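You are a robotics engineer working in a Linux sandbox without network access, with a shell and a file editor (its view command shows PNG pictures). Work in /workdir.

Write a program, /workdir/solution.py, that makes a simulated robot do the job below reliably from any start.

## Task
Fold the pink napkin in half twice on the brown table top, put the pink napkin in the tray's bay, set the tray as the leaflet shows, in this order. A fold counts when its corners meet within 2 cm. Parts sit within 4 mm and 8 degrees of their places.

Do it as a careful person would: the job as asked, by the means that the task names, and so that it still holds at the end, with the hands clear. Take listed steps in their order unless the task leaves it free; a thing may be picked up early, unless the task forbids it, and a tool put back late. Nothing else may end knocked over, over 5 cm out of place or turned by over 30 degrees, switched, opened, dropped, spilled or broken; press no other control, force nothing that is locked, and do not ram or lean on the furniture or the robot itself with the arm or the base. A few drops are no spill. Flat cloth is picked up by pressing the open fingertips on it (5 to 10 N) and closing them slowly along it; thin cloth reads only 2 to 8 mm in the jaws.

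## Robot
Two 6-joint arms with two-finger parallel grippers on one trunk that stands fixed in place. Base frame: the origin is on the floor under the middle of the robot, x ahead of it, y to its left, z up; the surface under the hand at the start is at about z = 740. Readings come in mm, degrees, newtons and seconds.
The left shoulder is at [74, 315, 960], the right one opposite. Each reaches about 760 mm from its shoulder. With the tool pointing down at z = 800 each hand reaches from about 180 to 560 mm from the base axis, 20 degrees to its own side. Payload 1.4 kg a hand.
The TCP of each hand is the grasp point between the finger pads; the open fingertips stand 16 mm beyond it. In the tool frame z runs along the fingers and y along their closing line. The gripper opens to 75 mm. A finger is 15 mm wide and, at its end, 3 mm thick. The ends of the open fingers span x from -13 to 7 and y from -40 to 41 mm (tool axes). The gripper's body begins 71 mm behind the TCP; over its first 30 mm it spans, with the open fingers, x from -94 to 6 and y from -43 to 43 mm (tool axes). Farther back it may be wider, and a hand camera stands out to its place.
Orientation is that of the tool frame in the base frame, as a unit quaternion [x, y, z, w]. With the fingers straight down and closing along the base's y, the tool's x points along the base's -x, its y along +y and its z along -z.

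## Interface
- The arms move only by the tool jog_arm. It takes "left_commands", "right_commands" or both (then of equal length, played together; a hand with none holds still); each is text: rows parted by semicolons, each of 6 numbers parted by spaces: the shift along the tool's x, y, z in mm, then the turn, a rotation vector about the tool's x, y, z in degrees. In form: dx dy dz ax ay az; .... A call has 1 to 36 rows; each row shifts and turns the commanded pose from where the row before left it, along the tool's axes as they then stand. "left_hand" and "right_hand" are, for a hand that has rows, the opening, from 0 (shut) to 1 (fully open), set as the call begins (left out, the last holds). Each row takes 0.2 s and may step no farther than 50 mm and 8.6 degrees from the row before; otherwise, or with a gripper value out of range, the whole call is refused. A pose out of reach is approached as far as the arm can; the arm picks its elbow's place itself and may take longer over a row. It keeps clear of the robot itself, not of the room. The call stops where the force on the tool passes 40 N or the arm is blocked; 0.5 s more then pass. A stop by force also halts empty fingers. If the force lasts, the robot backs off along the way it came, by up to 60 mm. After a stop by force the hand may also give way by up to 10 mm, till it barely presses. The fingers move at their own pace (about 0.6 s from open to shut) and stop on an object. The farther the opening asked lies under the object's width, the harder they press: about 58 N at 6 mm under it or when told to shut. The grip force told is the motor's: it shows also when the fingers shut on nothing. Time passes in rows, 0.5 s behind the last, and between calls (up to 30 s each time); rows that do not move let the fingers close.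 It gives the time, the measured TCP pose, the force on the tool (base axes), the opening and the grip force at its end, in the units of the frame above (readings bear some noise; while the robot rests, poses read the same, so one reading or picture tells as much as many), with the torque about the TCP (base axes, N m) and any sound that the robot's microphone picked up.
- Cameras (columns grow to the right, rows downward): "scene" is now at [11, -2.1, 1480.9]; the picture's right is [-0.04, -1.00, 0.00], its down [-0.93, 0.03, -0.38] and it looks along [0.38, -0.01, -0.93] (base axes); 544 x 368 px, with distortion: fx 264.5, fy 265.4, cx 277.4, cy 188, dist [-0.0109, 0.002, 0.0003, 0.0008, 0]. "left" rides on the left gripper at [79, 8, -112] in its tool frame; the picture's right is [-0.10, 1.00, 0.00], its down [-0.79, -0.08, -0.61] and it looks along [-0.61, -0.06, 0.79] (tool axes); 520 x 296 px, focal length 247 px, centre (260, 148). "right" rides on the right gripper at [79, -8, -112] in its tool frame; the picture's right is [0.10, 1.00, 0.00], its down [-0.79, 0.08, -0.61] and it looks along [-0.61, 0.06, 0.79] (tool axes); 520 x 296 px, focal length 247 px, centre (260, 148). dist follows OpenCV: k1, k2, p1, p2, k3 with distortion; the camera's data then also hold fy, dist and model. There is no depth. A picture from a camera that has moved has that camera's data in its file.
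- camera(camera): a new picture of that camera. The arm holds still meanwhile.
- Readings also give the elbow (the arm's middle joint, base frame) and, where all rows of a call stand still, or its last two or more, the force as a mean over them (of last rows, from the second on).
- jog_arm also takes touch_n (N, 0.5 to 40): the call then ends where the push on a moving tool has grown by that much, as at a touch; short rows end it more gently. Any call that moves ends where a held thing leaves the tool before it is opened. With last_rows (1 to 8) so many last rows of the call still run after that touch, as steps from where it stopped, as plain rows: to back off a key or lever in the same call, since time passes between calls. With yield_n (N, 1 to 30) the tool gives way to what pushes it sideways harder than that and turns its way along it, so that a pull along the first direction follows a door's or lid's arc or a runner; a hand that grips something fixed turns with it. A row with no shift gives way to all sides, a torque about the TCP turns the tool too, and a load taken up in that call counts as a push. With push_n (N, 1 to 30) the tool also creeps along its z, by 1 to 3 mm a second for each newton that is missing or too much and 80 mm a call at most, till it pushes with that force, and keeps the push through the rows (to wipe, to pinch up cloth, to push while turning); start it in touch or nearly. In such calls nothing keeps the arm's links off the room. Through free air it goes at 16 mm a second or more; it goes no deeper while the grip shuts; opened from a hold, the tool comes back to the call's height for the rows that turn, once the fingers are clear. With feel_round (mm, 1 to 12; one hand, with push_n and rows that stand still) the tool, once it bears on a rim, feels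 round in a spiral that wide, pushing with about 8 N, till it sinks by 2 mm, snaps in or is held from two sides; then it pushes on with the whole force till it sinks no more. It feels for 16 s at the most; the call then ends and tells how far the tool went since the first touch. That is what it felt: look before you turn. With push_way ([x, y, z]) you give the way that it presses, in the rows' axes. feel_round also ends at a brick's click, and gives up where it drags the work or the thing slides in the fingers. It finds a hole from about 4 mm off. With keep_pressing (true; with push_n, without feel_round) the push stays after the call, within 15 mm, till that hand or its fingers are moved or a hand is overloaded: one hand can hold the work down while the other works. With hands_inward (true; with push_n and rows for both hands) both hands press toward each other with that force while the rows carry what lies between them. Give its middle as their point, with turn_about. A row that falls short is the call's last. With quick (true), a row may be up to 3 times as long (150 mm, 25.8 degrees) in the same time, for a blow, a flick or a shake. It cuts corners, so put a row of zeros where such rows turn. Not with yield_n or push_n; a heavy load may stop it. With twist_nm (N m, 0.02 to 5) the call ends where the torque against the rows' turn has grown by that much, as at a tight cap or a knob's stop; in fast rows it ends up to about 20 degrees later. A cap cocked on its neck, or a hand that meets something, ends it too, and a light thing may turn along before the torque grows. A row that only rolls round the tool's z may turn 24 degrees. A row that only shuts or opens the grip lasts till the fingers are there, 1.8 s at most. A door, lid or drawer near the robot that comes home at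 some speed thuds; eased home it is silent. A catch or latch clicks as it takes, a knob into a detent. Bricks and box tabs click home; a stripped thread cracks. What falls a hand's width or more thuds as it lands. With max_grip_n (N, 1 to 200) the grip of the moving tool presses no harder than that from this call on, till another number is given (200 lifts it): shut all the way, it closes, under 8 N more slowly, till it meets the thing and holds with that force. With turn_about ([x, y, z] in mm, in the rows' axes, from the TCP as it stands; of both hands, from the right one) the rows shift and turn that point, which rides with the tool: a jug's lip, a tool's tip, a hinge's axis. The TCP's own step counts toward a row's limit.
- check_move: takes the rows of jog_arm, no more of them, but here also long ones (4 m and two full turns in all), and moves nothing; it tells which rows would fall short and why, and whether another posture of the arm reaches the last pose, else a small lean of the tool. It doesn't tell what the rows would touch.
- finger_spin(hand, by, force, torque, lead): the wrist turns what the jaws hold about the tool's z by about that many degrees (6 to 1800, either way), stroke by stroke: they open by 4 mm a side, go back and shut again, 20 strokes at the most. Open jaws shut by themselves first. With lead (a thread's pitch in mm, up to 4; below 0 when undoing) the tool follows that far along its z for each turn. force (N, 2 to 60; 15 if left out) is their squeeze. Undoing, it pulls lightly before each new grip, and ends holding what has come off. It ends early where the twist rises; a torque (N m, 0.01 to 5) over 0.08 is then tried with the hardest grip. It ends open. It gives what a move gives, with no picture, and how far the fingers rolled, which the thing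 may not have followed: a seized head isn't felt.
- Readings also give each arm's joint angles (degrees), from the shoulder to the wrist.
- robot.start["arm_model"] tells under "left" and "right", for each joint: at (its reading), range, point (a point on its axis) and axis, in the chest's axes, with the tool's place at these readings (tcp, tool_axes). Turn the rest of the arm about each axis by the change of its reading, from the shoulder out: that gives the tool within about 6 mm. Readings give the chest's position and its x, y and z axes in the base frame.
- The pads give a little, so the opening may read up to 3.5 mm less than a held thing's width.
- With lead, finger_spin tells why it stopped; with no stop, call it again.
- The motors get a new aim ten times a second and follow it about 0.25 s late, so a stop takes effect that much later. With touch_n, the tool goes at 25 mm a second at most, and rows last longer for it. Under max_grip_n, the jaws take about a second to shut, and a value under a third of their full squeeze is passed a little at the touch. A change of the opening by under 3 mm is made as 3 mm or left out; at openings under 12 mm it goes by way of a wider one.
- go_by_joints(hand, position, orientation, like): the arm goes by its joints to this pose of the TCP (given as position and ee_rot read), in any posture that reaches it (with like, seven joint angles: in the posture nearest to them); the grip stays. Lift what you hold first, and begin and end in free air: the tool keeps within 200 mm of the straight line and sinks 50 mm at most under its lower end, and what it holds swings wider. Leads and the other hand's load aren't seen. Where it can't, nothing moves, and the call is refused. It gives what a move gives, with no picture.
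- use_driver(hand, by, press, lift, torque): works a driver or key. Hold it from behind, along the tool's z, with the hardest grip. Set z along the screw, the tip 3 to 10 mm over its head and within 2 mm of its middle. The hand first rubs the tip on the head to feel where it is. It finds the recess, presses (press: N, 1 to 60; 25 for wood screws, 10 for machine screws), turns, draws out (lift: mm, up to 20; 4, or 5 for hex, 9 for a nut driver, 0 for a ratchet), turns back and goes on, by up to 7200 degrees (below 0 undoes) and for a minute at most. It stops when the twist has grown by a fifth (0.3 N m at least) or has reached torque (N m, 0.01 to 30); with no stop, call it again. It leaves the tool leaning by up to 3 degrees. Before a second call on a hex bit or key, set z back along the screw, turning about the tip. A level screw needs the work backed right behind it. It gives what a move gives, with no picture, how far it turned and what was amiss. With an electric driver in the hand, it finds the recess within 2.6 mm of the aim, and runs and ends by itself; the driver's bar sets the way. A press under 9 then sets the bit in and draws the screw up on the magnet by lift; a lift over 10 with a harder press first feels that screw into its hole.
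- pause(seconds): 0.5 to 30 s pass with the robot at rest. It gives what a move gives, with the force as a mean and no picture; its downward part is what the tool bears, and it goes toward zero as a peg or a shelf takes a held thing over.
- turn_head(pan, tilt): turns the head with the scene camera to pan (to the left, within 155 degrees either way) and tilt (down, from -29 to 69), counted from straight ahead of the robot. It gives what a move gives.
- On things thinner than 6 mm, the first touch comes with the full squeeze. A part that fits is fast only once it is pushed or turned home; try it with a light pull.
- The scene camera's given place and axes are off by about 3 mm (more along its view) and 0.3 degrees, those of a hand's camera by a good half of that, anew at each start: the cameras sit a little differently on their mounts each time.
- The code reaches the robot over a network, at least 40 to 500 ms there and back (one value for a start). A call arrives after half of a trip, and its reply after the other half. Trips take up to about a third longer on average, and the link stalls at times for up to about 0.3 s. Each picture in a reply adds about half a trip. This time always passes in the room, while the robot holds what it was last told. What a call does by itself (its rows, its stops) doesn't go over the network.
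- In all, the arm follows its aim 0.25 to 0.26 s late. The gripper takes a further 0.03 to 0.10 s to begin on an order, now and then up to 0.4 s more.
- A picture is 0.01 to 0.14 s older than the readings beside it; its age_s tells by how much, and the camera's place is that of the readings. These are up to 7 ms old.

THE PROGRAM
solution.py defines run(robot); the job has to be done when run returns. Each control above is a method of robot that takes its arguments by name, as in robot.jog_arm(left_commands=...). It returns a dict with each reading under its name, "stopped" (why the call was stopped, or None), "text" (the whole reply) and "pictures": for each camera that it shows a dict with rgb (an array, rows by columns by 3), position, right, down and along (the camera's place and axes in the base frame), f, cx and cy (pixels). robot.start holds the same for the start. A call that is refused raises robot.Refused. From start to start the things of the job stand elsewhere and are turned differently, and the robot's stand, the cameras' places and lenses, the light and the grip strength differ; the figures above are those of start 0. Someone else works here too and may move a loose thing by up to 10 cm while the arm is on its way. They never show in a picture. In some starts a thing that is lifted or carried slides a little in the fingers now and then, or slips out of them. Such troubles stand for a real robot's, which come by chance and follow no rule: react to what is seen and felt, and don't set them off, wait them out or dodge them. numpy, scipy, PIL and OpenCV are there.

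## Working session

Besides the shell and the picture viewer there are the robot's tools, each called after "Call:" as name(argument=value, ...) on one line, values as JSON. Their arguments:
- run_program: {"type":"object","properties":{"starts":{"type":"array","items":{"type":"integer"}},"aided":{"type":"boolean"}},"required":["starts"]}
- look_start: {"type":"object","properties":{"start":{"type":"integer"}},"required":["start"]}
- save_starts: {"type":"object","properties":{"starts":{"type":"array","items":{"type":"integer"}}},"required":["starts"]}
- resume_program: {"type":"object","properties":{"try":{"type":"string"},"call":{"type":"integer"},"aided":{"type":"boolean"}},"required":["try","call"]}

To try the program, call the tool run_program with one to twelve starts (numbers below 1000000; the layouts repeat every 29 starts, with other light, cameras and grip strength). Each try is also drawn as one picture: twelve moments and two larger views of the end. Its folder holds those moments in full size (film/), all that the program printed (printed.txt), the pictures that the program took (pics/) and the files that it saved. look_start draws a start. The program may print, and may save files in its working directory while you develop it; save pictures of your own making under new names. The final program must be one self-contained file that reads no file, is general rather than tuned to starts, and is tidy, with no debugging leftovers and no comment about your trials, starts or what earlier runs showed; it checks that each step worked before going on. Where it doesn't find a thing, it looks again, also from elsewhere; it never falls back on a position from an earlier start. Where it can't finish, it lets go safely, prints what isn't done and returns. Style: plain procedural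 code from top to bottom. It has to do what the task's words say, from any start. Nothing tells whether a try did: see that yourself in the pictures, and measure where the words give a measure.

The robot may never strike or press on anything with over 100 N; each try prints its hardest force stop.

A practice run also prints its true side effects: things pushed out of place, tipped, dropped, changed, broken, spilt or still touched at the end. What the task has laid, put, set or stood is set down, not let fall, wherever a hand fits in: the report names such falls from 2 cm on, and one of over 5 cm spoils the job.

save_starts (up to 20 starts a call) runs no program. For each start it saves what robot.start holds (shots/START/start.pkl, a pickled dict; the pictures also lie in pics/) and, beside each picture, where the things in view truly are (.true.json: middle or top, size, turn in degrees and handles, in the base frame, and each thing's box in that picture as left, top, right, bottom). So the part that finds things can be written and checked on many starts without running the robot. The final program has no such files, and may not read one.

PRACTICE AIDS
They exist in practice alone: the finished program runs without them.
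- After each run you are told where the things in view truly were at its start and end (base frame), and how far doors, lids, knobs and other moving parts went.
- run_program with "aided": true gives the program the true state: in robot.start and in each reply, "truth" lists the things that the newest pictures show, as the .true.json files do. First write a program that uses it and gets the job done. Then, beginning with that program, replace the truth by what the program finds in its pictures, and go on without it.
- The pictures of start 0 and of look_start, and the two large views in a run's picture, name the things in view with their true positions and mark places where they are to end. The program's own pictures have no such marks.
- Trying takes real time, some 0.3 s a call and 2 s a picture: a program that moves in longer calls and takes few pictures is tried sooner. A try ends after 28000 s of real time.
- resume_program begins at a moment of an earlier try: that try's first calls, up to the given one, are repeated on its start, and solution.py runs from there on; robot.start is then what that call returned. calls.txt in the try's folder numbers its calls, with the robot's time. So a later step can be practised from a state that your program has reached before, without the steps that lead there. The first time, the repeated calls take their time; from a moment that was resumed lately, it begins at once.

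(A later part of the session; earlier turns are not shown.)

```bash
cd /workdir/dev; cat src/50_parts.py
```

```text
# ---------------------------------------------------------------- planning a grip

# How a thing is held: heights on its axis, angles of the hand to that axis, and how far toward the
# fingertips it sits, each with the best first. The second table serves to stand a lying thing up,
# the third to move it as it lies.
HOLDS = {'flute': ((58, 50, 66, 78), (35, 40, 30, 45, 20, 50, 60, 10), (0,)),
         'sleeve': ((42, 36), (30, 20, 40, 10, 0, 48, 55, 62), (0, 8)),
         'bottle': ((156,), (20, 10, 30, 0, 40, 50, 60, 70), (0,)),
         'vase': ((45, 36), (35, 45, 25, 15, 0, 55), (0,)),
         'rose': ((106,), (55, 50, 60, 65), (6,))}
RAISING = {'flute': ((60, 72), (50, 58, 42), (0,)), 'sleeve': ((28,), (50, 42, 58), (0,)),
           'bottle': ((72, 86), (62, 70, 54), (0,)), 'vase': ((38,), (50, 57, 42), (2,)),
           'rose': HOLDS['rose']}
SQUARE_ON = (88, -88, 103, -73, 73, -103, 118, -58, 58, -118, 133, -43, 43, -133)
ACROSS = {'flute': ((58, 72, 44), SQUARE_ON, (0,)), 'sleeve': ((22,), SQUARE_ON, (0,)),
          'bottle': ((62, 80), SQUARE_ON, (0,)), 'vase': ((30,), SQUARE_ON, (3,)),
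          'rose': ((62, 48, 30), (83, -83, 98, -68, 68, -98, 113, -53, 53, -113, 125, -40, 40, -125), (9,))}
SPINS = turn(Z, np.arange(0, 360, 10))
BACK_OFF = 85.0
HOVER = 17.0


def girth(kind, grip):
    """The opening with which the fingers hold a thing."""
    if kind == 'rose':
        return 30.0 if grip[2, 3] > 95 else 2 * radius_at(kind, 0)
    return 2 * radius_at(kind, grip[2, 3] + np.linspace(-12, 40 * abs(grip[2, 2]), 14)).max()


def grip_pose(height, angle, out):
    """The tool's pose in the frame of the thing that it holds."""
    return tool_pose([0, 0, height], 0, angle) @ shift([4, 0, -out])


def rim_shows(poses, load, middle, radius):
    """What share of a hole's rim the hand's camera sees from each pose, past its load and all else."""
    rim, shares = middle + radius * level(np.arange(0, 360, 15)), []
    for pose in poses:
        rays = carried(inv(pose), rim) - CAMERA
        seen = in_sight(Record(pose=pose @ shift(CAMERA)), rim + UP, also=[Record(kind=load.kind, pose=pose @ load.pose)])
        shares.append((seen & (np.arctan2(-rays[:, 0], rays[:, 2]) > np.radians(7.5))).mean())
    return np.array(shares)


def best_poses(hand, thing, poses, grip, width, rises):
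    """Tool poses for this grip on a thing at any of these poses, with their ratings and rooms."""
    tools = (poses[:, None] @ SPINS @ grip).reshape(-1, 4, 4)
    order = np.repeat(np.arange(len(poses)), len(SPINS))
    ends = tools, raised(tools, rises[-1]), tools @ shift([0, 0, -BACK_OFF])
    slack = np.min([leeway(hand, end) for end in ends], 0)
    usable = (slack > 3) & (tools[:, 2, 2] < -0.2) & (abs(tools[:, 2, 1]) < 0.35)
    tools, order, slack = tools[usable], order[usable], slack[usable]
    ways = [tools @ shift([0, 0, -back]) for back in (0, 25, 55, BACK_OFF)]
    ways += [raised(tools, rise) for rise in rises]
    room = clearance(hand, np.array(ways), width, but=[thing], table=13, fittings=10,
                     other=parking_pose(OTHER[hand])).min(0)
    twist = abs(joints_for(hand, tools)[:, 4:] - [90, 0]).sum(1)
    rating = np.minimum(room, 12) + 0.2 * np.minimum(room, 25) + 0.3 * np.minimum(slack, 12)
    return tools, rating - 0.02 * twist - 0.1 * order - 20 * abs(tools[:, 2, 1]), room


def plan_move(hand, thing, goals, holds, rise=25, hole=None):
    """The grip, and the tool poses at which to take a thing and to set it down at one of the goals."""
    plans = []
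    for choice in product(*map(enumerate, holds[thing.kind])):
        ranks, hold = np.transpose(choice)
        grip = grip_pose(*hold)
        load = Record(kind=thing.kind, pose=inv(grip))
        held = load_balls(load)
        if held[held[:, 0] > -100, 2].min() < -67 or not len(goals):
            continue
        for spare in (24, 13):
            width = min(girth(thing.kind, grip) + spare, JAWS)
            takes, rating, room = best_poses(hand, thing, thing.pose[None], grip, width, [25])
            if room.max(initial=0) > 9:
                break
        if room.max(initial=0) < 3:
            continue
        puts, put_rating, put_room = best_poses(hand, thing, goals, grip, girth(thing.kind, grip) + 8, [rise / 2, rise])
        if put_room.max(initial=0) > 1:
            if hole:
                shows = rim_shows(raised(puts, 20 + HOVER), load, place_of(goals[0]) + 20 * UP, hole)
                put_rating += 30 * np.minimum(shows, 0.4)
            plans.append(Record(hand=hand, grip=grip, width=width, take=takes[rating.argmax()],
                                goal=puts[put_rating.argmax()] @ inv(grip), room=room[rating.argmax()],
                                score=rating.max() + put_rating.max() - ranks @ [1.5, 1, 4] + 0.1 * spare))
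    return max(plans, key=lambda plan: plan.score, default=None)


def free_spots(thing, around, reach=100):
    """Places on the table near a point that are clear of everything else, the best first."""
    spots = cells(around[:2] - reach, around[:2] + reach, 25).reshape(-1, 3)
    gaps = [gap_to_edge(spots) + 20, gap_to_fittings(spots + 10 * UP)]
    gaps += [gap_to_thing(other, spots + 10 * UP) for other in WORLD.things if other is not thing]
    room = np.min(gaps, 0)
    stretch = np.maximum(spots[:, 0] - 560, 0)
    order = (norm(spots[:, :2] - around[:2], axis=1) + 1.5 * stretch - 5 * np.minimum(room, 90)).argsort()
    return spots[order][room[order] > 68]


def lying_poses(thing, spots):
    return np.array([lying_pose(thing.kind, spot, yaw) for spot in spots for yaw in range(0, 360, 30)])


def relay_point():
    """Where both hands reach."""
    return np.array([max(WORLD.table[0] - TABLE_HALF[0] + 120, 400), WORLD.tray[1, 3] + 270, TABLE])


# ---------------------------------------------------------------- taking and setting down

def load_pose(hand):
    return tool(hand) @ ARM[hand].load.pose


def foot(hand):
    return place_of(load_pose(hand))


def move_load(hand, poses, **options):
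    follow({hand: np.array(poses) @ inv(ARM[hand].load.pose)}, free=False, **options)


def lower(hand, aim, drop, lag=4.5):
    """Let the tool down in small steps, in line with a pose, until it lags because something bears it."""
    height, lags = tool(hand)[2, 3], []
    while height > aim[2, 3] - drop:
        height -= 2.5
        follow({hand: [raised(aim, height - aim[2, 3])]}, free=False, onward=True)
        lags.append(tool(hand)[2, 3] - height)
        if lags[-1] > min(lags) + lag:
            break
    dbg('  lags', np.array(lags))  # DEV


def take(thing, plan):
    """Look at a thing from close by, take it and lift it a little."""
    hand, arm, before = plan.hand, ARM[plan.hand], thing.pose
    show_plan(thing, plan)  # DEV
    reach_for(hand, plan.take @ shift([0, 0, -BACK_OFF]), 3, max_grip_n=60, **{hand + '_hand': plan.width / JAWS})
    agree, thing.shown = refit([look(hand)], thing), np.inf
    dbg('confirm %.2f' % agree, place_of(thing.pose - before))  # DEV
    if agree < 0.3:
        raise Mishap('the %s is not where it was' % thing.kind)
    grip = thing.pose @ inv(before) @ plan.take
    lowest = carried(grip, hand_balls(plan.width)[:, :3])[:, 2].min() - TABLE - ground_at(place_of(grip)[None])[0]
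    grip = raised(grip, max(0, 1 - lowest))
    glide(hand, grip @ shift([0, 0, -24]), 12, within=2)
    if thing.kind == 'rose' and lowest < 5:
        glide(hand, raised(grip, 6), 5, free=False)
        lower(hand, grip, 14)
        follow({hand: [raised(tool(hand), 1)]}, free=False)
    else:
        glide(hand, grip, 5, free=upright(thing))
    open_to(hand, 0, 9)
    width = girth(thing.kind, plan.grip)
    dbg('gripped', arm.width, 'of', width)  # DEV
    if not max(2, width - 9) < arm.width < width + 6:
        raise Mishap('the fingers have missed the %s' % thing.kind)
    held = inv(tool(hand)) @ thing.pose @ inv(before) @ plan.take @ inv(plan.grip)
    held[1, 3] -= place_of(held @ shift([0, 0, plan.grip[2, 3]]))[1]
    arm.load = Record(kind=thing.kind, pose=held, thing=thing, width=arm.width)
    forget(thing)
    lifted = raised(tool(hand), 18)
    glide(hand, lifted, 5)
    settle({hand: lifted}, 4)


def fit_load(hand, views):
    """See how the load sits in the hand. It may slide between the pads and swing about their middle."""
    load, held = ARM[hand].load, load_pose(hand)
    pivot = tool(hand) @ turn(Y, np.degrees(np.arctan2(load.pose[0, 2], load.pose[2, 2])))
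    fits = []
    for swing, slide in ((0, 0), (0, -14), (14, 0), (-14, 0), (28, 0), (-28, 0)):
        start = nudged(held, pivot, np.array([0, 0, slide, 0, swing, 0]))
        pose, agree = fit_thing(views, load, start, [2.5, 1.2, 5, 1, 4, 1], pivot)
        fits.append((np.nan_to_num(agree) - 0.1 * bool(fits), pose))
        if fits[-1][0] > 0.5:
            break
    agree, pose = max(fits, key=lambda fit: fit[0])
    dbg('  load %.2f' % agree, len(fits), place_of(pose - held), 'tilt', np.degrees(np.arcsin(pose[:2, 2])))  # DEV
    if agree > 0.3:
        load.pose = inv(tool(hand)) @ pose


def let_go(hand, spare=10):
    """Open the fingers a little and draw them back."""
    arm = ARM[hand]
    open_to(hand, arm.width + spare, 5)
    backs = tool(hand) @ shift(np.arange(8, BACK_OFF + 4, 8)[:, None] * -UP)
    follow({hand: eased(hand, backs) if leeway(hand, backs).min() < 1 else backs}, free=False)
    renew_aim(hand)


def release(hand, pose, seat=None):
    """Leave the load at a pose and make sure that it stays there."""
    thing, ARM[hand].load = ARM[hand].load.thing, None
    follow({hand: [tool(hand)]}, free=False)
    thing.pose, thing.shown = pose, np.inf
    WORLD.things.append(thing)
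    let_go(hand)
    view = look(hand)
    agree = refit([view], thing)
    tell_left(thing, pose, agree, seat)  # DEV
    if agree < 0.3 and seat is None:
        raise Mishap('the %s has not stayed where it was put' % thing.kind)
    thing.shown = 0
    if seat is not None:
        thing.pose, thing.seat = pose, seat


def set_down(hand, goal):
    load = ARM[hand].load
    reach_for(hand, raised(goal, 16) @ inv(load.pose), 3)
    fit_load(hand, [look(hand)])
    glide(hand, raised(goal, 6) @ inv(load.pose), 3.5, free=False)
    lower(hand, goal @ inv(load.pose), 14)
    release(hand, goal)


def move_thing(thing, plan):
    take(thing, plan)
    set_down(plan.hand, plan.goal)


def plan_aside(thing, spots):
    """A plan to move a thing to one of these spots, standing or lying as it does."""
    if upright(thing):
        return plan_move('left', thing, shift(spots[:12]), HOLDS)
    return plan_move('left', thing, lying_poses(thing, spots[:12:2]), ACROSS)


def plan_closer(thing):
    """A plan to stand a thing, or else to lay it, where the right hand can take it."""
    spots = free_spots(thing, relay_point() - (0 if upright(thing) else np.array([30, 20, 0])))
    hands = sorted(SIDE, key=lambda hand: norm(middle_of(thing) - root(hand)))
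    for hand in hands * (thing.kind != 'rose'):
        plan = plan_move(hand, thing, shift(spots[:3]), HOLDS if upright(thing) else RAISING)
        if plan:
            return plan
    if upright(thing):
        return None
    grip, goals = grip_pose(*(values[0] for values in RAISING[thing.kind])), lying_poses(thing, spots[:12:2])
    rated = np.array([best_poses('right', thing, goal[None], grip, 60, [25])[1].max(initial=0) for goal in goals])
    choices = [goals[np.argsort(-rated)[:min(14, (rated > 10).sum())]]]
    if norm((middle_of(thing) - relay_point())[:2]) > 100:
        choices.append(goals)
    return next(filter(None, (plan_move(hand, thing, goals, ACROSS) for goals in choices for hand in hands)), None)


def free_of_neighbour(thing):
    """Move the neighbour away that keeps the hands from a thing."""
    things = WORLD.things
    neighbours = [other for other in loose_things() if other is not thing and other.kind != 'block']
    for other in sorted(neighbours, key=lambda other: norm(middle_of(other) - middle_of(thing)))[:3]:
        forget(other)
        helps, WORLD.things = plan_closer(thing), things
        spots = free_spots(other, middle_of(other), 250)
        spots = spots[np.minimum(norm(spots - middle_of(thing), axis=1), norm(spots - relay_point(), axis=1)) > 170]
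        plan = helps and plan_aside(other, spots)
        if plan:
            return move_thing(other, plan)
    raise Mishap('no hand can take the %s' % thing.kind)


def rake_free(thing):
    """Draw a lying thing off what it lies against, with the open fingers astride it and above the tray's wall."""
    height, yaw = RAISING[thing.kind][0][0], heading(thing.pose[:3, 2])
    width = min(2 * radius_at(thing.kind, height) + 20, JAWS)
    spot = place_of(levelled(thing.pose @ shift(height * UP)))
    way = max(45 * level(yaw + np.array([90, -90])), key=lambda way: gap_to_fittings(surface_points(thing) + way).mean())
    for tips, pitch, facing, hand in product((WALL_TOP + 3, RAIL_TOP + 2), (0, 15, -15, 30, -30), (0, 180), SIDE):
        poses = shift([50 * UP, 0 * UP, way, way + 50 * UP]) @ tip_pose(spot + tips * UP, yaw + facing, pitch)
        if clearance(hand, poses, width, but=[thing], fittings=7, other=parking_pose(OTHER[hand]), slack=5).min() > 7:
            dbg('rake', hand, thing.kind, I(spot), I(way), tips, pitch)  # DEV
            reach_for(hand, poses[0], **{hand + '_hand': width / JAWS})
            follow({hand: lines(poses, 5)}, free=False)
            thing.shown = np.inf
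            return True
    return False


def clear_around_napkin(margin):
    """Move the parts that lie on the napkin, or stand this close beside it, farther off."""
    for _ in range(6):
        near, depth, width = napkin_frame(find_napkin())

        def gap(points):
            return gap_to_box(near, [-200, -width / 2, -99], [max(depth, 300) + 25, width / 2, 300], points)

        close = [thing for thing in loose_things() if thing.kind != 'block'
                 and gap(surface_points(thing)).min() < margin + {'rose': 12, 'bottle': 40}.get(thing.kind, 0)]
        for thing in sorted(close, key=lambda thing: (not upright(thing), gap(middle_of(thing)))):
            spots = free_spots(thing, middle_of(thing), 400)
            plan = plan_aside(thing, spots[(gap(spots) > margin + 85 + 30 * (thing.kind == 'bottle')) & (carried(inv(near), spots)[:, Y] > 0)])
            if plan:
                move_thing(thing, plan)
                break
        else:
            return


# ---------------------------------------------------------------- setting the tray

# The leaflet's steps: the thing, its hole, how high over the hole's floor it rests and enters,
# and by how much its rounded foot looks farther off than it is.
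STEPS = [Record(kind=kind, hole=hole, rest=rest, rim=rim, beyond=beyond) for kind, hole, rest, rim, beyond in (
    ('sleeve', 'sleeve', 0, 20, 2.1), ('bottle', 'sleeve', 4, 44, 0), ('vase', 'vase', 0, 20, 1.3),
    ('rose', 'vase', 14, 84, 0), ('flute', 'left flute', 0, 20, 1.2), ('flute', 'right flute', 0, 20, 1.2))]


def seat_pose(step, height):
    return WORLD.tray @ shift([HOLE_X, HOLES[step.hole][0], TRAY_FLOOR + height])


def sighting(view, point, across, along):
    """A point with the weight that a picture gives it: more across the line of sight than along it."""
    ray = unit(point - place_of(view.pose))
    return point, (np.eye(3) - np.outer(ray, ray)) / across ** 2 + np.outer(ray, ray) / along ** 2


def fuse(sightings):
    return np.linalg.solve(sum(weight for _, weight in sightings), sum(weight @ point for point, weight in sightings))


def without_load(view, lift=0.0):
    return hide(view, [Record(kind=ARM['right'].load.kind, pose=raised(load_pose('right'), lift))])


def see_hole(step, mouth):
    """Fit the right hand's load and find its hole, in one picture. Also gives how much of the rim shows.

    The rim is masked while the load is fitted, or it would pass for the load's foot.
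    """
    view, radius = look('right'), HOLES[step.hole][1]
    rail = hide(view, WORLD.things)
    point, share = find_hole(without_load(rail, 10), mouth, radius)
    rim = covered(view, point + radius * level(np.arange(0, 360, 12)[:, None] + [0, 12]), 2)
    view.hidden = view.hidden | (rim & ~without_load(rail, 10).hidden & (share > 0.14))
    fit_load('right', [view])
    point, share = find_hole(without_load(rail), mouth, radius)
    dbg('  hole %.2f' % share, point - mouth)  # DEV
    return sighting(view, point, 0.4, 50), share


def sight_hole(step, mouth, seen):
    """A list with the best sighting of a hole so far. Where too little of it shows, look from aside."""
    sight, share = see_hole(step, mouth)
    if share > 0.3 or (seen and share > 0.14 and norm(sight[0] - mouth) < 5):
        return [sight]
    if seen:
        return seen
    load, start = ARM['right'].load, raised(tool('right'), mouth[2] + HOVER - foot('right')[2])
    offsets = np.array(list(product((0, 15, 28), (-36, -22, 22, 36), (0, 14))))
    poses = shift(offsets @ turn(Z, heading(start[:3, 2]))[:3, :3].T) @ start
    room = clearance('right', poses, load.width, load, table=13)
    rating = rim_shows(poses, load, mouth, HOLES[step.hole][1]) - 0.002 * norm(offsets, axis=1)
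    sights = [(share, sight)]
    for pose in poses[room > 4][np.argsort(-rating[room > 4])[:2]]:
        glide('right', pose, 8)
        sights.append(see_hole(step, mouth)[::-1])
        glide('right', start, 8)
        if sights[-1][0] > 0.3:
            break
    share, sight = max(sights, key=lambda entry: entry[0])
    if share < 0.14:
        raise Mishap('the place for the %s is not to be seen' % step.kind)
    return [sight]


def sight_holder(step, mouth, seen):
    """A list with the best sighting so far of the mouth of the sleeve or the vase.

    The left hand looks on from the side. The load in its picture tells how the two arms differ.
    """
    load, views = ARM['right'].load, [look('right'), look('left')]
    view, holder = views[1], next(thing for thing in WORLD.things if thing.kind == step.hole)
    view.hidden |= covered(view, [carried(tool('right'), np.array(list(product((-22, 22), repeat=3))))])
    pose, agree = fit_thing([view], load, load_pose('right'), [6, 6, 6, 2, 4, 2], tool('right'))
    dbg('  watch %.2f' % agree, place_of(pose) - foot('right'))  # DEV
    if not agree > 0.3:
        fit_load('right', views[:1])
        return seen
    offset = place_of(tool('right') - pose @ inv(load.pose))
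    view.pose = shift(offset) @ view.pose
    fit_load('right', views)
    fits = [fit_thing([without_load(view)], holder, shift(guess - step.rim * UP), [6, 6, 5, 0.7, 0.7, 0.7], shift(guess))
            for guess in (mouth, place_of(seat_pose(step, step.rim)) + offset)]
    pose, agree = max(fits, key=lambda fit: np.nan_to_num(fit[1]))
    dbg('  holder %.2f' % agree, place_of(pose @ shift(step.rim * UP)) - mouth)  # DEV
    return [sighting(view, place_of(pose @ shift(step.rim * UP)), 0.4, 6)] if agree > 0.22 else seen


def run_up(goal, lead):
    """The joints stick, so come down on a pose from above, again and again until it is met.

    lead is how far the command has to lie beside the goal; gives what it has become.
    """
    for attempt in range(5):
        aim = shift(lead) @ goal
        move_load('right', [*line(load_pose('right'), raised(aim, 26), 10), *line(raised(aim, 26), aim, 4.5)])
        miss = foot('right') - place_of(goal)
        dbg('  run up', miss)  # DEV
        if norm(miss[:2]) < 1.0 + 0.15 * attempt:
            break
        lead = lead - miss * [1, 1, 0.4] * (0.9 if attempt == 0 else 0.6)
    return lead


def wobble(aim, angle):
    """Rock the load round on its foot under a light push, so that it works its way into a hole."""
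    centre = raised(aim, foot('right')[2] - aim[2, 3])
    swings = np.interp(np.arange(28), [-1, 3, 18, 27], [0, angle, angle, 0])[:, None] * level(45 * np.arange(28))
    ARM['right'].push = -2 * UP
    move_load('right', nudged(centre, centre, np.c_[0 * swings, swings]))
    ARM['right'].push = np.zeros(3)


def sink_in(step, mouth, aim):
    """Let the load down into a mouth, as long as it makes headway. Gives whether it is home."""
    for _ in range(3):
        lower('right', aim @ inv(ARM['right'].load.pose), step.rim - step.rest + 12)
        tell_depth('low', step, mouth, aim)  # DEV
        depth = mouth[2] - foot('right')[2]
        if depth > 0.75 * (step.rim - step.rest) + 3 * (step.kind == 'bottle'):
            return True
        wobble(aim, np.degrees(1.6 / radius_at(step.kind, 10)) * (step.kind != 'rose'))
        tell_depth('wob', step, mouth, aim)  # DEV
        if mouth[2] - foot('right')[2] < depth + 2:
            break
    return False


def roomy_spin(step, mouth, spin):
    """This spin of the load, or the nearest other one, at which the hand has room all the way in."""
    load, way = ARM['right'].load, shift(mouth + np.outer((step.rest - step.rim, 0, HOVER), UP))
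    for change in (0, 10, -10, 20, -20, 30, -30):
        room = clearance('right', way @ turn(Z, spin + change) @ inv(load.pose), load.width, table=13, fittings=12)
        if room.min() > (0 if change else -4):
            return spin + change
    raise Mishap('the %s has swung too far in the fingers' % step.kind)


def insert(step, spin):
    """Put the right hand's load into its place, turned about its own axis by spin."""
    load, into_rail = ARM['right'].load, step.kind in step.hole
    mouth = place_of(seat_pose(step, step.rim))
    known, seen, felt, lead, tries = [(mouth, np.eye(3) / 7 ** 2)], [], [], np.zeros(3), 0

    def over(point, height):
        return shift(point + height * UP) @ turn(Z, spin) @ inv(load.pose)

    reach_for('right', over(mouth, HOVER + 3), 3)
    for attempt in range(9):
        if not into_rail and (attempt == 0 or not seen):
            peek('left', mouth + 10 * UP, (0, -25, 25)[attempt % 3], 45, distance=270, room=35, slant=22)
        seen = (sight_hole if into_rail else sight_holder)(step, mouth, seen)
        mouth, ahead = fuse(known + seen + felt), level(heading(tool('right')[:3, 2]))
        tell_aim(step, mouth, ahead)  # DEV
        spin, before = roomy_spin(step, mouth, spin), spin
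        ready = spin == before and (seen or attempt > 1)
        if ready and into_rail and (not felt or attempt == 5):
            glide('right', over(mouth - 10 * ahead, 9), 4, free=False)
            lower('right', over(mouth - 10 * ahead, 0), 22, lag=7.5)
            tell_depth('touch', step, mouth)  # DEV
            felt = [(foot('right'), np.outer(UP, UP) / 0.3 ** 2)]
            mouth = fuse(known + seen + felt)
        elif ready:
            # The left camera tells least along its line of sight, so that is where to search.
            search_way = level(heading(mouth - place_of(tool('left')))) * (not into_rail)
            aim = shift(mouth + step.beyond * ahead + (0, 4, -4, 8, -8)[tries % 5] * search_way) @ turn(Z, spin)
            lead, tries = run_up(raised(aim, 7), lead), tries + 1
            if sink_in(step, mouth, shift(lead) @ aim):
                seat = seat_pose(step, step.rest)
                return release('right', seat, inv(WORLD.tray) @ seat)
        glide('right', raised(tool('right'), mouth[2] + HOVER - foot('right')[2]), 5, free=False)
        glide('right', over(mouth, HOVER), 5, within=4)
    raise Mishap('the %s does not go in' % step.kind)


def set_part(step):
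    for attempt in range(8):
        survey()
        loose = [thing for thing in loose_things() if thing.kind == step.kind]
        if not loose:
            raise Mishap('the %s is not to be seen' % step.kind)
        thing = min(loose, key=lambda thing: thing.pose[1, 3])
        # For a thing that has fallen by the tray, the hand has to come close to the napkin.
        gap = gap_to_fittings(surface_points(thing)).min()
        WORLD.mind_napkin = gap > 30
        if attempt < 2 and gap < 16 and not upright(thing) and not ground_at(middle_of(thing)[None])[0] and rake_free(thing):
            continue
        if thing.pose[1, 3] < relay_point()[1] + 120 and upright(thing) != (step.kind == 'rose'):
            plan = plan_move('right', thing, seat_pose(step, step.rest)[None], HOLDS, step.rim - step.rest + 40,
                             HOLES[step.hole][1] if step.kind in step.hole else None)
            if plan and plan.room > 7:
                take(thing, plan)
                return insert(step, heading(plan.goal[:3, 0]))
        plan = plan_closer(thing)
        if plan:
            move_thing(thing, plan)
        else:
            free_of_neighbour(thing)
    raise Mishap('the right hand cannot take the %s' % step.kind)
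```

```bash
cd /workdir/dev; cat src/40_napkin.py
```

```text
# ---------------------------------------------------------------- the napkin: what all steps share

NAPKIN = 324.0
PINCH_WIDTH, PINCH_FORCE = 50.0, 8.0
FLAPS = (42.0, 45.0)


def flat_pose(point, yaw):
    return shift([point[0], point[1], TABLE]) @ turn(Z, yaw)


def napkin_outline(camera='scene'):
    """Points on the napkin's outline, as far as a camera sees it."""
    view = look(camera)
    return on_plane(view, napkin_edge(view), TABLE + 2)


def find_napkin():
    for _ in range(3):
        park_both()
        outline = napkin_outline()
        if len(outline) > 60:
            return outline
    raise Mishap('the napkin is not to be seen')


def expect_napkin(outline):
    """Make sure that the napkin still lies within this outline."""
    gaps = norm(napkin_outline()[:, None] - outline, axis=-1).min(1)
    dbg('still', len(gaps), np.percentile(gaps, 75) if len(gaps) else -1)  # DEV
    if len(gaps) > 30 and np.percentile(gaps, 75) > 10:
        raise Mishap('the napkin has been moved')


def edge_at(points, axis, way, low=-999, high=999):
    """Where an outline ends along an axis, going this way, between two values of the other axis."""
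    reach = way * points[(points[:, 1 - axis] > low) & (points[:, 1 - axis] < high), axis]
    return way * np.median(reach[reach > np.percentile(reach, 97) - 14]) if len(reach) > 3 else np.nan


def sure(*measures):
    if np.isnan(measures).any():
        raise Mishap('an edge of the napkin is not to be seen')
    return measures


def napkin_frame(outline):
    """The level pose in the middle of the near edge, with the napkin's depth and width."""
    frame = flat_pose(outline.mean(0), (cv2.minAreaRect(outline[:, :2].astype(np.float32))[2] + 45) % 90 - 45)
    for _ in range(2):
        local = carried(inv(frame), outline)
        right, left = (edge_at(local, Y, way) for way in (-1, 1))
        inner = (right + left) / 2
        nears = sure(edge_at(local, X, -1, right, inner), edge_at(local, X, -1, inner, left))
        skew = np.degrees(2 * (nears[0] - nears[1]) / (left - right))
        frame = frame @ shift([np.mean(nears), inner, 0]) @ turn(Z, skew)
    return frame, edge_at(carried(inv(frame), outline), X, 1), left - right


def tip_pose(point, yaw, pitch):
    """The tool pose whose fingertips touch down at this point."""
    pose = tool_pose(point, yaw, pitch)
    lean = (UP @ pose[..., :3, :3])[..., :1]
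    return pose @ shift(np.array([1.5, 0, 0]) - FINGERTIP + np.clip(lean / 0.1, -1, 1) * [7.5, 0, 0])


def fingertips(hand):
    return place_of(tool(hand) @ shift(FINGERTIP - [1.5, 0, 0]))


def leaning(pose, toward, angle):
    """The pose with the hand leant over toward a heading, about its fingertips."""
    tip = shift(place_of(pose @ shift(FINGERTIP))) @ turn(Z, toward)
    return tip @ turn(Y, angle) @ inv(tip) @ pose


def eased(hand, path):
    """The path with the hand leant toward its shoulder wherever the joints need that."""
    tilts, back = np.arange(0, 56, 4), bearing(hand, place_of(path)) + 180
    slack = np.minimum(leeway(hand, leaning(path, back, tilts[:, None])), 8)
    need = gaussian_filter1d(maximum_filter1d(tilts[slack.argmax(0)], 7).astype(float), 1.3)
    return leaning(path, back, need)


def room_for_both(paths, width=12):
    apart = gap_between(*(body_points(hand, paths[hand][::2], width) for hand in SIDE)).min()
    return min(apart - 12, *(clearance(hand, paths[hand][::2], width, table=20, other=paths[OTHER[hand]][::2]).min()
                             for hand in SIDE))


def room_on_table(frame, low, high):
    """How far a patch keeps from the table's edge and from all that stands on the table."""
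    points = carried(frame, np.array(list(product(*np.linspace(low, high, 12).T, [8]))))
    gaps = [gap_to_edge(points), gap_to_fittings(points)]
    return np.min(gaps + [gap_to_thing(thing, points) for thing in WORLD.things])


def approach(hand, pose, width, height=25):
    reach_for(hand, raised(pose, height), 1.5, max_grip_n=200, **{hand + '_hand': width / JAWS})


def lift_off(hands, height=22):
    for hand in hands:
        ARM[hand].push = np.zeros(3)
    follow({hand: line(tool(hand), raised(tool(hand), height), count=5) for hand in hands}, free=False)
    for hand in hands:
        renew_aim(hand)


def holds_cloth(hand):
    return 1.0 < ARM[hand].width < 14


def expect_cloth(*hands):
    if not all(map(holds_cloth, hands)):
        raise Mishap('the fingers have missed the napkin')


def draw_off(width, ways):
    """Open the fingers to this width and take them off the cloth by way of these shifts."""
    jog({hand: np.zeros((3, 6)) for hand in ways}, **{hand + '_hand': width / JAWS for hand in ways})
    paths = {hand: lines([ARM[hand].goal] + [shift(by) @ ARM[hand].goal for by in way], 7) for hand, way in ways.items()}
    follow({hand: eased(hand, path) if leeway(hand, path).min() < 1 else path for hand, path in paths.items()})


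# ---------------------------------------------------------------- turning it over, and the first fold

def pinch(grips):
    """Press the open fingertips on the cloth, rock them until both bear on it, and close them along it."""
    follow({hand: line(tool(hand), raised(grip, 8), count=4) for hand, grip in grips.items()})
    follow({hand: line(raised(grip, 8), raised(grip, -2), count=4) for hand, grip in grips.items()}, free=False)
    for hand in grips:
        ARM[hand].push = -PINCH_FORCE * UP
    follow({hand: [raised(grip, -2)] for hand, grip in grips.items()}, free=False)
    for gain in (6, 5, 4, 3):
        dbg('  rock', *['%s %.2f %d' % (hand[0], ARM[hand].torque[Y], ARM[hand].force[Z]) for hand in grips])  # DEV
        rows = {hand: [row_to(hand, leaning(ARM[hand].aim, 0, gain * ARM[hand].torque[Y])), np.zeros(6)]
                for hand in grips if abs(ARM[hand].torque[Y]) > 0.11}
        if rows:
            jog(rows)
    dbg('  rock', *['%s %.2f %d' % (hand[0], ARM[hand].torque[Y], ARM[hand].force[Z]) for hand in grips])  # DEV
    jog({hand: np.zeros((14, 6)) for hand in grips}, push_n=PINCH_FORCE, **{hand + '_hand': 0.0 for hand in grips})
    lift_off(grips, 12)
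    r4('pinched')  # DEV
    expect_cloth(*grips)


def line_across(outline, rows):
    """The level pose in the middle of a line, and its length. Its ends lie this far from the near edge."""
    near, _, width = napkin_frame(outline)
    local, ends = carried(inv(near), outline), []
    for side, row in zip((1, -1), rows):
        x = edge_at(local, X, -1, *sorted(side * (width / 2 - np.array([14, 50])))) + row
        ends.append(sure(x, edge_at(local, Y, side, x - 25, x + 25), 0))
    left, right = carried(near, np.array(ends))
    return flat_pose((left + right) / 2, heading(left - right) - 90), norm(left - right)


def lay_paths(start, end, width, keys, lean, pitches):
    """Paths that lift the napkin by a line across it and lay it down again, this line leading.

    The keys are (x from the end, height, rows) on the way.
    """
    paths = {}
    for (hand, side), pitch in zip(SIDE.items(), pitches):
        grip = tip_pose([0, side * (width / 2 - 11), 1], -90 * side, pitch)
        held = leaning(shift([0, side * max(2, 160 - width / 2), 0]) @ grip, 180, lean)
        poses = [start @ raised(grip, 12)] + [end @ shift([x, 0, height]) @ held for x, height, _ in keys]
        legs = [line(*leg, count=key[2]) for *leg, key in zip(poses, poses[1:], keys)]
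        paths[hand] = np.concatenate([[start @ grip], eased(hand, np.concatenate(legs))])
    return paths


def plan_lay(start, ends, width, keys_to, leans, pitches):
    """Paths that leave the hands room. Of ends, leans and pitches, the first ones are the best."""
    choices = []
    for hand, side in SIDE.items():
        grips = start @ tip_pose(np.tile([0, side * (width / 2 - 11), 1.0], (len(pitches), 1)), -90 * side, pitches)
        room = clearance(hand, np.array([grips, raised(grips, 25)]), PINCH_WIDTH, table=20,
                         other=parking_pose(OTHER[hand]), slack=3)
        choices.append(pitches[room.min(0) > 7])
    options = product(enumerate(ends[:8]), enumerate(leans), product(choices[0], choices[1][:2]))
    for (_, end), (_, lean), pair in sorted(options, key=lambda one: one[0][0] + 3 * one[1][0] + norm(one[2]) / 4):
        paths = lay_paths(start, end, width, keys_to(end), lean, pair)
        if room_for_both(paths) > 7:
            dbg('lay', pose_step(end)[[0, 1, 5]], np.array(pair), lean, keys_to(end)[1][0])  # DEV
            return paths
    raise Crowded('the hands have no room beside the napkin')


def lift_and_lay(outline, paths, last_rows):
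    """Before the last rows the hands stop, so that the napkin hangs still."""
    for hand, path in paths.items():
        approach(hand, path[0], PINCH_WIDTH)
    expect_napkin(outline)
    # A pinch that misses rumples the napkin. Turning it over and back again makes it lie smooth.
    WORLD.turns_due = WORLD.turns_due or 2
    pinch({hand: path[0] for hand, path in paths.items()})
    follow({hand: path[1:-last_rows] for hand, path in paths.items()})
    r4('hang')  # DEV
    follow({hand: path[-last_rows:] for hand, path in paths.items()})
    r4('laid')  # DEV


def places_to_lay(near, goal_x, low, high, rate):
    """Level poses in line with the napkin whose patch has room, the best rated first."""
    ends = [near @ shift([goal_x - near[0, 3] + x, y, 0]) @ turn(Z, yaw)
            for x, y, yaw in product(range(-40, 81, 20), range(-8, 25, 8), (0, -heading(near[:3, 0])))]
    rooms = np.array([room_on_table(end, low, high) for end in ends])
    rated = [(rate(end) + min(room, 15), end) for end, room in zip(ends, rooms) if room > -2]
    return [end for _, end in sorted(rated, key=lambda entry: -entry[0])]


def turn_napkin_over(pitches):
    """Its corners nest best when the folds are made from its other side.

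    It is lifted close to its near edge and laid down away from the robot. A flap stays on top.
    """
    outline = find_napkin()
    start, width = line_across(outline, FLAPS)
    hang = 251
    goal_x = max(WORLD.table[0] - TABLE_HALF[0] + 22 + hang, 550)
    dbg('line', pose_step(start)[[0, 1, 5]], width)  # DEV

    def keys_to(end):
        return ((start[0, 3] - end[0, 3] + 80, hang + 45, 20), (-hang - 50, hang + 45, 10),
                (-hang - 35, hang + 10, 6), (-40, 14, 27), (0, 7, 6))

    ends = places_to_lay(start, goal_x, (-hang - 5, -width / 2), (22, width / 2),
                         lambda end: -0.2 * abs(end[0, 3] - goal_x))
    lift_and_lay(outline, plan_lay(start, ends, width, keys_to, (0, 15, 30), pitches), 33)
    WORLD.turns_due -= 1
    draw_off(16, {hand: ([12, 0, 3], [12, 0, 48]) for hand in SIDE})


def first_fold(pitches):
    outline = find_napkin()
    start, width = line_across(outline, [NAPKIN / 2] * 2)
    dbg('line', pose_step(start)[[0, 1, 5]], width, 'depth', napkin_frame(outline)[1])  # DEV

    def keys_to(end):
        trail = np.clip(WORLD.leaflet[0, 3] - end[0, 3] - 5, 165, 220)
        return ((start[0, 3] - end[0, 3], 185, 12), (trail, 176, 10), (0.88 * trail, 160, 5),
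                (0.72 * trail, 147, 5), (0.42 * trail, 80, 9), (0, 7, 15))

    def rate(end):
        return min(hold_room(end @ shift([-10, -width / 2, 0])), 14) - 0.1 * abs(end[0, 3] - 385)

    ends = places_to_lay(start, 380, (-14, -width / 2), (NAPKIN / 2, width / 2), rate)
    lift_and_lay(outline, plan_lay(start, ends, width, keys_to, (30, 15), pitches), 34)
    draw_off(16, {hand: ([-30, 0, 3], [-30, 0, 48]) for hand in SIDE})


# ---------------------------------------------------------------- the second fold

# Where the left hand takes the strip, from the right end of its crease, and where the right hand
# takes it, from the corners at that end: (across, along).
CREASE_HOLD, CORNER_HOLD = np.array([16.0, 36, 0]), np.array([-28.0, 22, 0])
RUN_UP = 40.0


def scoop_pose(point, yaw, lean, width, swing=0):
    """The hand on its side, with its lower fingertip at this point."""
    pose = tool_pose(point, yaw, lean, 90) @ turn(Y, swing) @ shift([1.5, width / 2, -16])
    return raised(pose, point[2] - carried(pose, finger_points(width, -1))[:, 2].min())


def hold_poses(strip, corner=(155, 0, 0)):
    """Where the left hand scoops the crease, and where the right one goes under the end and stops."""
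    return (strip @ scoop_pose(CREASE_HOLD, -20, 40, 40),
            strip @ scoop_pose([55, CORNER_HOLD[1] + 6, 0], 102, 40, 50, -15),
            strip @ scoop_pose(corner + CORNER_HOLD, 102, 40, 50, -15))


def hold_room(strip):
    crease, entry, corner = hold_poses(strip)
    left = np.array([shift(-RUN_UP * strip[:3, 0]) @ crease, crease])
    right = np.array([shift(-30 * strip[:3, 1] + 8 * UP) @ entry, corner])
    return min(clearance(hand, poses, 40, table=20, other=parking_pose(OTHER[hand])).min()
               for hand, poses in zip(SIDE, (left, right)))


def feel_table(hand, pose):
    """Touch down at a pose on the table. Gives how much higher the table seems there."""
    follow({hand: line(tool(hand), raised(pose, -10), count=8)}, free=False)
    return carried(tool(hand), finger_points(ARM[hand].width, -1))[:, 2].min() - TABLE


def slide_to(hand, goal):
    """Slide a fingertip along just over the table, making up step by step for what the joints lag."""
    lead = np.zeros(3)
    for pose in [*line(raised(tool(hand), goal[2, 3] - tool(hand)[2, 3]), goal, 6.5), goal]:
        follow({hand: [shift(lead) @ pose]}, free=False, onward=True)
        lead = np.clip(lead + 0.6 * place_of(pose - tool(hand)), -7, 7)
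        dbg('  slide', I(place_of(pose - tool(hand))))  # DEV


def clamp(hand, pose, width):
    """Bring the upper finger down on what lies on the lower one."""
    follow({hand: line(pose, pose @ shift([0, 6 - width / 2, 0]), count=3)}, free=False, **{hand + '_hand': 12 / JAWS})
    open_to(hand, 0, 4)
    expect_cloth(hand)


def corner_of(points, near, ways):
    """The outermost corner of an outline near a point, looking these ways along x and y."""
    close = points[norm(points[:, :2] - near[:2], axis=1) < 45]
    if len(close) < 8:
        return None
    reach = close[:, :2] @ ways
    return (close[reach > reach.max() - 3].mean(0) + [*ways, 0]) * [1, 1, 0]


def lift_near_edge(outline, frame, grip, width):
    """The left hand scoops the near edge and lifts it. Gives the pose at which it took hold."""
    across, along = frame[:3, 0], frame[:3, 1]
    approach('left', shift(-RUN_UP * across) @ grip, width, 18)
    expect_napkin(outline)
    grip = raised(grip, feel_table('left', shift(-RUN_UP * across) @ grip) + 1.5)
    slide_to('left', grip)
    clamp('left', raised(grip, 1.5), width)
    r4('crease')  # DEV
    held = tool('left')
    glide('left', shift(42 * UP + 12 * along + 10 * across) @ leaning(held, heading(along), 30), 8)
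    return held


def reach_under(outside, entry, grip, left_goal):
    """The right hand goes under all layers of the lifted end, and takes them as the left one comes down."""
    start = shift(outside + 8 * UP) @ entry
    approach('right', start, 50)
    peep('before')  # DEV
    follow({'right': lines([tool('right'), start, raised(entry, 3)], 7)})
    height = feel_table('right', entry) + 2
    glide('right', raised(entry, height), 6)
    follow({'right': line(tool('right'), raised(grip, height), count=16),
            'left': line(tool('left'), left_goal, count=16)})
    peep('under')  # DEV
    clamp('right', raised(grip, height), 50)
    r4('corner')  # DEV


def carry_paths(strip, goals):
    """Arcs over the strip's middle. The left hand rolls and swings round, as when turning a page."""
    angles, yaw, points = np.linspace(0, np.pi, 37)[1:], heading(strip[:3, 0]), {}
    shares, turned = 0.35 * (1 - np.cos(angles)) + 0.3 * angles / np.pi, np.clip((angles / np.pi - 0.05) / 0.73, 0, 1)
    for hand, goal in zip(SIDE, goals):
        way = goal - fingertips(hand)
        points[hand] = fingertips(hand) + np.outer(shares, way) + np.outer((0.35 * norm(way) - 20) * np.sin(angles), UP)
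    tip = shift([1.5, 0, 0] - FINGERTIP)
    right = eased('right', tool_pose(points['right'], yaw + 102, 40 - 25 * shares, 90) @ turn(Y, -15) @ tip)
    lefts = [eased('left', tool_pose(points['left'], yaw - 20 + swing * turned,
                                     40 + lean * turned + 10 * np.sin(angles), 90 - roll * turned) @ tip)
             for swing, lean, roll in ((22, 9, 146), (14, 7, 152), (7, 4, 158), (0, 2, 160), (0, 0, 145))]
    rooms = [min(clearance('left', left[9:], 4, table=20, other=right[9:]).min(), 2) for left in lefts]
    dbg('page', np.array(rooms, float))  # DEV
    return {'left': lefts[np.argmax(rooms)], 'right': right}


def second_fold():
    outline = find_napkin()
    near = napkin_frame(outline)[0]
    local = carried(inv(near), outline)
    right, left = sure(*(edge_at(local, Y, way, 40, 140) for way in (-1, 1)))
    crease, far = sure(*(edge_at(local, X, way, right + 12, right + 50) for way in (-1, 1)))
    strip = near @ shift([crease - 4, right, 0])
    across, along = strip[:3, 0], strip[:3, 1]
    corner = np.array(sure(far - crease + 4, edge_at(local, Y, -1, far - 40, far - 8) - right, 0))
    dbg('strip', pose_step(strip)[[0, 1, 5]], 'corner', corner[:2], corner_of(carried(inv(strip), outline), corner, (1, -1)), left - right, 'c', carried(inv(strip), C())[:, :2].ravel().astype(int))  # DEV
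    crease_grip, entry, corner_grip = hold_poses(strip, corner)
    reach_under(-32 * along, entry, corner_grip, raised(lift_near_edge(outline, strip, crease_grip, 40), 4))
    if ARM['right'].width < 1.75:
        raise Mishap('the fingers have only one layer')
    holds = {hand: carried(inv(strip), fingertips(hand)[None])[0] - corner for hand in SIDE}

    # Pull the strip taut and toward the right arm.
    pull = np.clip(strip[1, 3] + NAPKIN - 110, 22, 110)
    follow({hand: lines([tool(hand), raised(tool(hand), 25), shift(35 * UP - (pull + more) * along) @ tool(hand)], 7)
            for hand, more in zip(SIDE, (0, 10))})
    expect_cloth(*SIDE)

    # Stop on the way up, to see the corners that are to be met. Small differences count only in part.
    pulled = (corner + holds['right'] - carried(inv(strip), fingertips('right')[None])[0])[Y]
    guess = np.array([corner[0] - 7, left - right - pulled - 6, 0])
    goals = carried(strip, guess + [holds['left'] * [1, -1, 0] + [-4, -32, 24], holds['right'] * [1, -1, 0] + [-1, -7, 16]])
    paths = carry_paths(strip, goals)
    follow({hand: path[:14] for hand, path in paths.items()})
    target = corner_of(carried(inv(strip), napkin_outline('right')), guess, (1, 1))
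    dbg('end', target, 'guess', guess[:2], 'c', carried(inv(strip), C())[:, :2].ravel().astype(int), 'holds', holds['left'][:2], holds['right'][:2])  # DEV
    seen = 0 * UP if target is None else target - guess
    change = strip[:3, :3] @ (seen - np.clip([0.5, 0.7, 0] * seen, -8, 8))
    changes = shift(np.outer(np.minimum(np.arange(1, 23) / 14, 1), change))
    follow({hand: changes @ path[14:] for hand, path in paths.items()})
    expect_cloth(*SIDE)
    r4('landed')  # DEV
    dbg('tips', I(fingertips('right') - C()[0]), I(fingertips('left') - C()[0]), 'miss', *[I(fingertips(h) - g - change) for h, g in zip(SIDE, goals)])  # DEV
    peep('landed')  # DEV

    # The corners stand up between the right fingers, which stroke them over as they leave.
    draw_off(14, {'left': (-32 * across + 8 * UP, -36 * across + 50 * UP)})
    settle({'right': ARM['right'].goal}, 2.5)
    r4('alone')  # DEV
    draw_off(20, {'right': (34 * along + 3 * UP, 38 * along + 50 * UP)})
    look('right')  # DEV


# ---------------------------------------------------------------- into the bay

BAY = np.array([-42.0, 0, TRAY_FLOOR])
BITE = 38.0


def drag_path(grip, goal):
    """Into line with the bay and low over its wall, so that the napkin trails flat behind its crease."""
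    along = WORLD.tray[:3, 1]
    run, high = place_of(grip - goal) @ along, raised(goal, 12)
    keys = [grip, shift(30 * UP - 25 * along) @ grip, shift(0.55 * run * along) @ high, shift(50 * along) @ high, goal]
    return eased('right', lines(keys, 9))


def lies_in_bay(outline):
    return np.percentile(carried(inv(WORLD.tray), outline)[:, Y], 90) < TRAY_HALF[Y]


def put_napkin_in_bay():
    """The left hand lifts the folded corner; the right one takes the middle of the crease and draws it in."""
    outline = find_napkin()
    find_tray_again(look('scene'))
    if lies_in_bay(outline):
        return
    right = sure(edge_at(outline, Y, -1))[0]
    near, far = sure(*(edge_at(outline, X, way, right + 45, right + 120) for way in (-1, 1)))
    edge, crease = sure(edge_at(outline, X, -1, right + 20, right + 55), edge_at(outline, Y, -1, near + 50, far - 50))
    corner, middle = flat_pose([edge - 4, right], 0), flat_pose([(near + far) / 2 - 3, crease], 0)
    dbg('quarter', place_of(corner), place_of(middle), far - near, edge_at(outline, Y, 1) - crease)  # DEV
    across, along = corner[:3, 0], corner[:3, 1]
    grip = middle @ scoop_pose([0, BITE, 0], 96, 50, 50, -8)
    held = lift_near_edge(outline, corner, corner @ scoop_pose([18, 38, 0], -30, 42, 50), 50)
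    reach_under(-(BITE + 14) * along, shift(-16 * across) @ grip, grip, raised(leaning(held, 90, 30), 10))
    draw_off(16, {'left': (-28 * across + 4 * UP, -28 * across + 45 * UP)})
    r4('alone')  # DEV

    goal = WORLD.tray @ shift(BAY + [0, -NAPKIN / 4 - 3, 20]) @ inv(middle) @ grip @ shift([0, -19, 0])
    follow({'right': drag_path(tool('right'), goal)})
    expect_cloth('right')
    r4('there')  # DEV
    draw_off(46, {'right': (8 * UP - 34 * along, 60 * UP - 40 * along)})
    WORLD.mind_napkin = True
    if not lies_in_bay(find_napkin()):
        raise Mishap('the napkin has not come into the bay')
```

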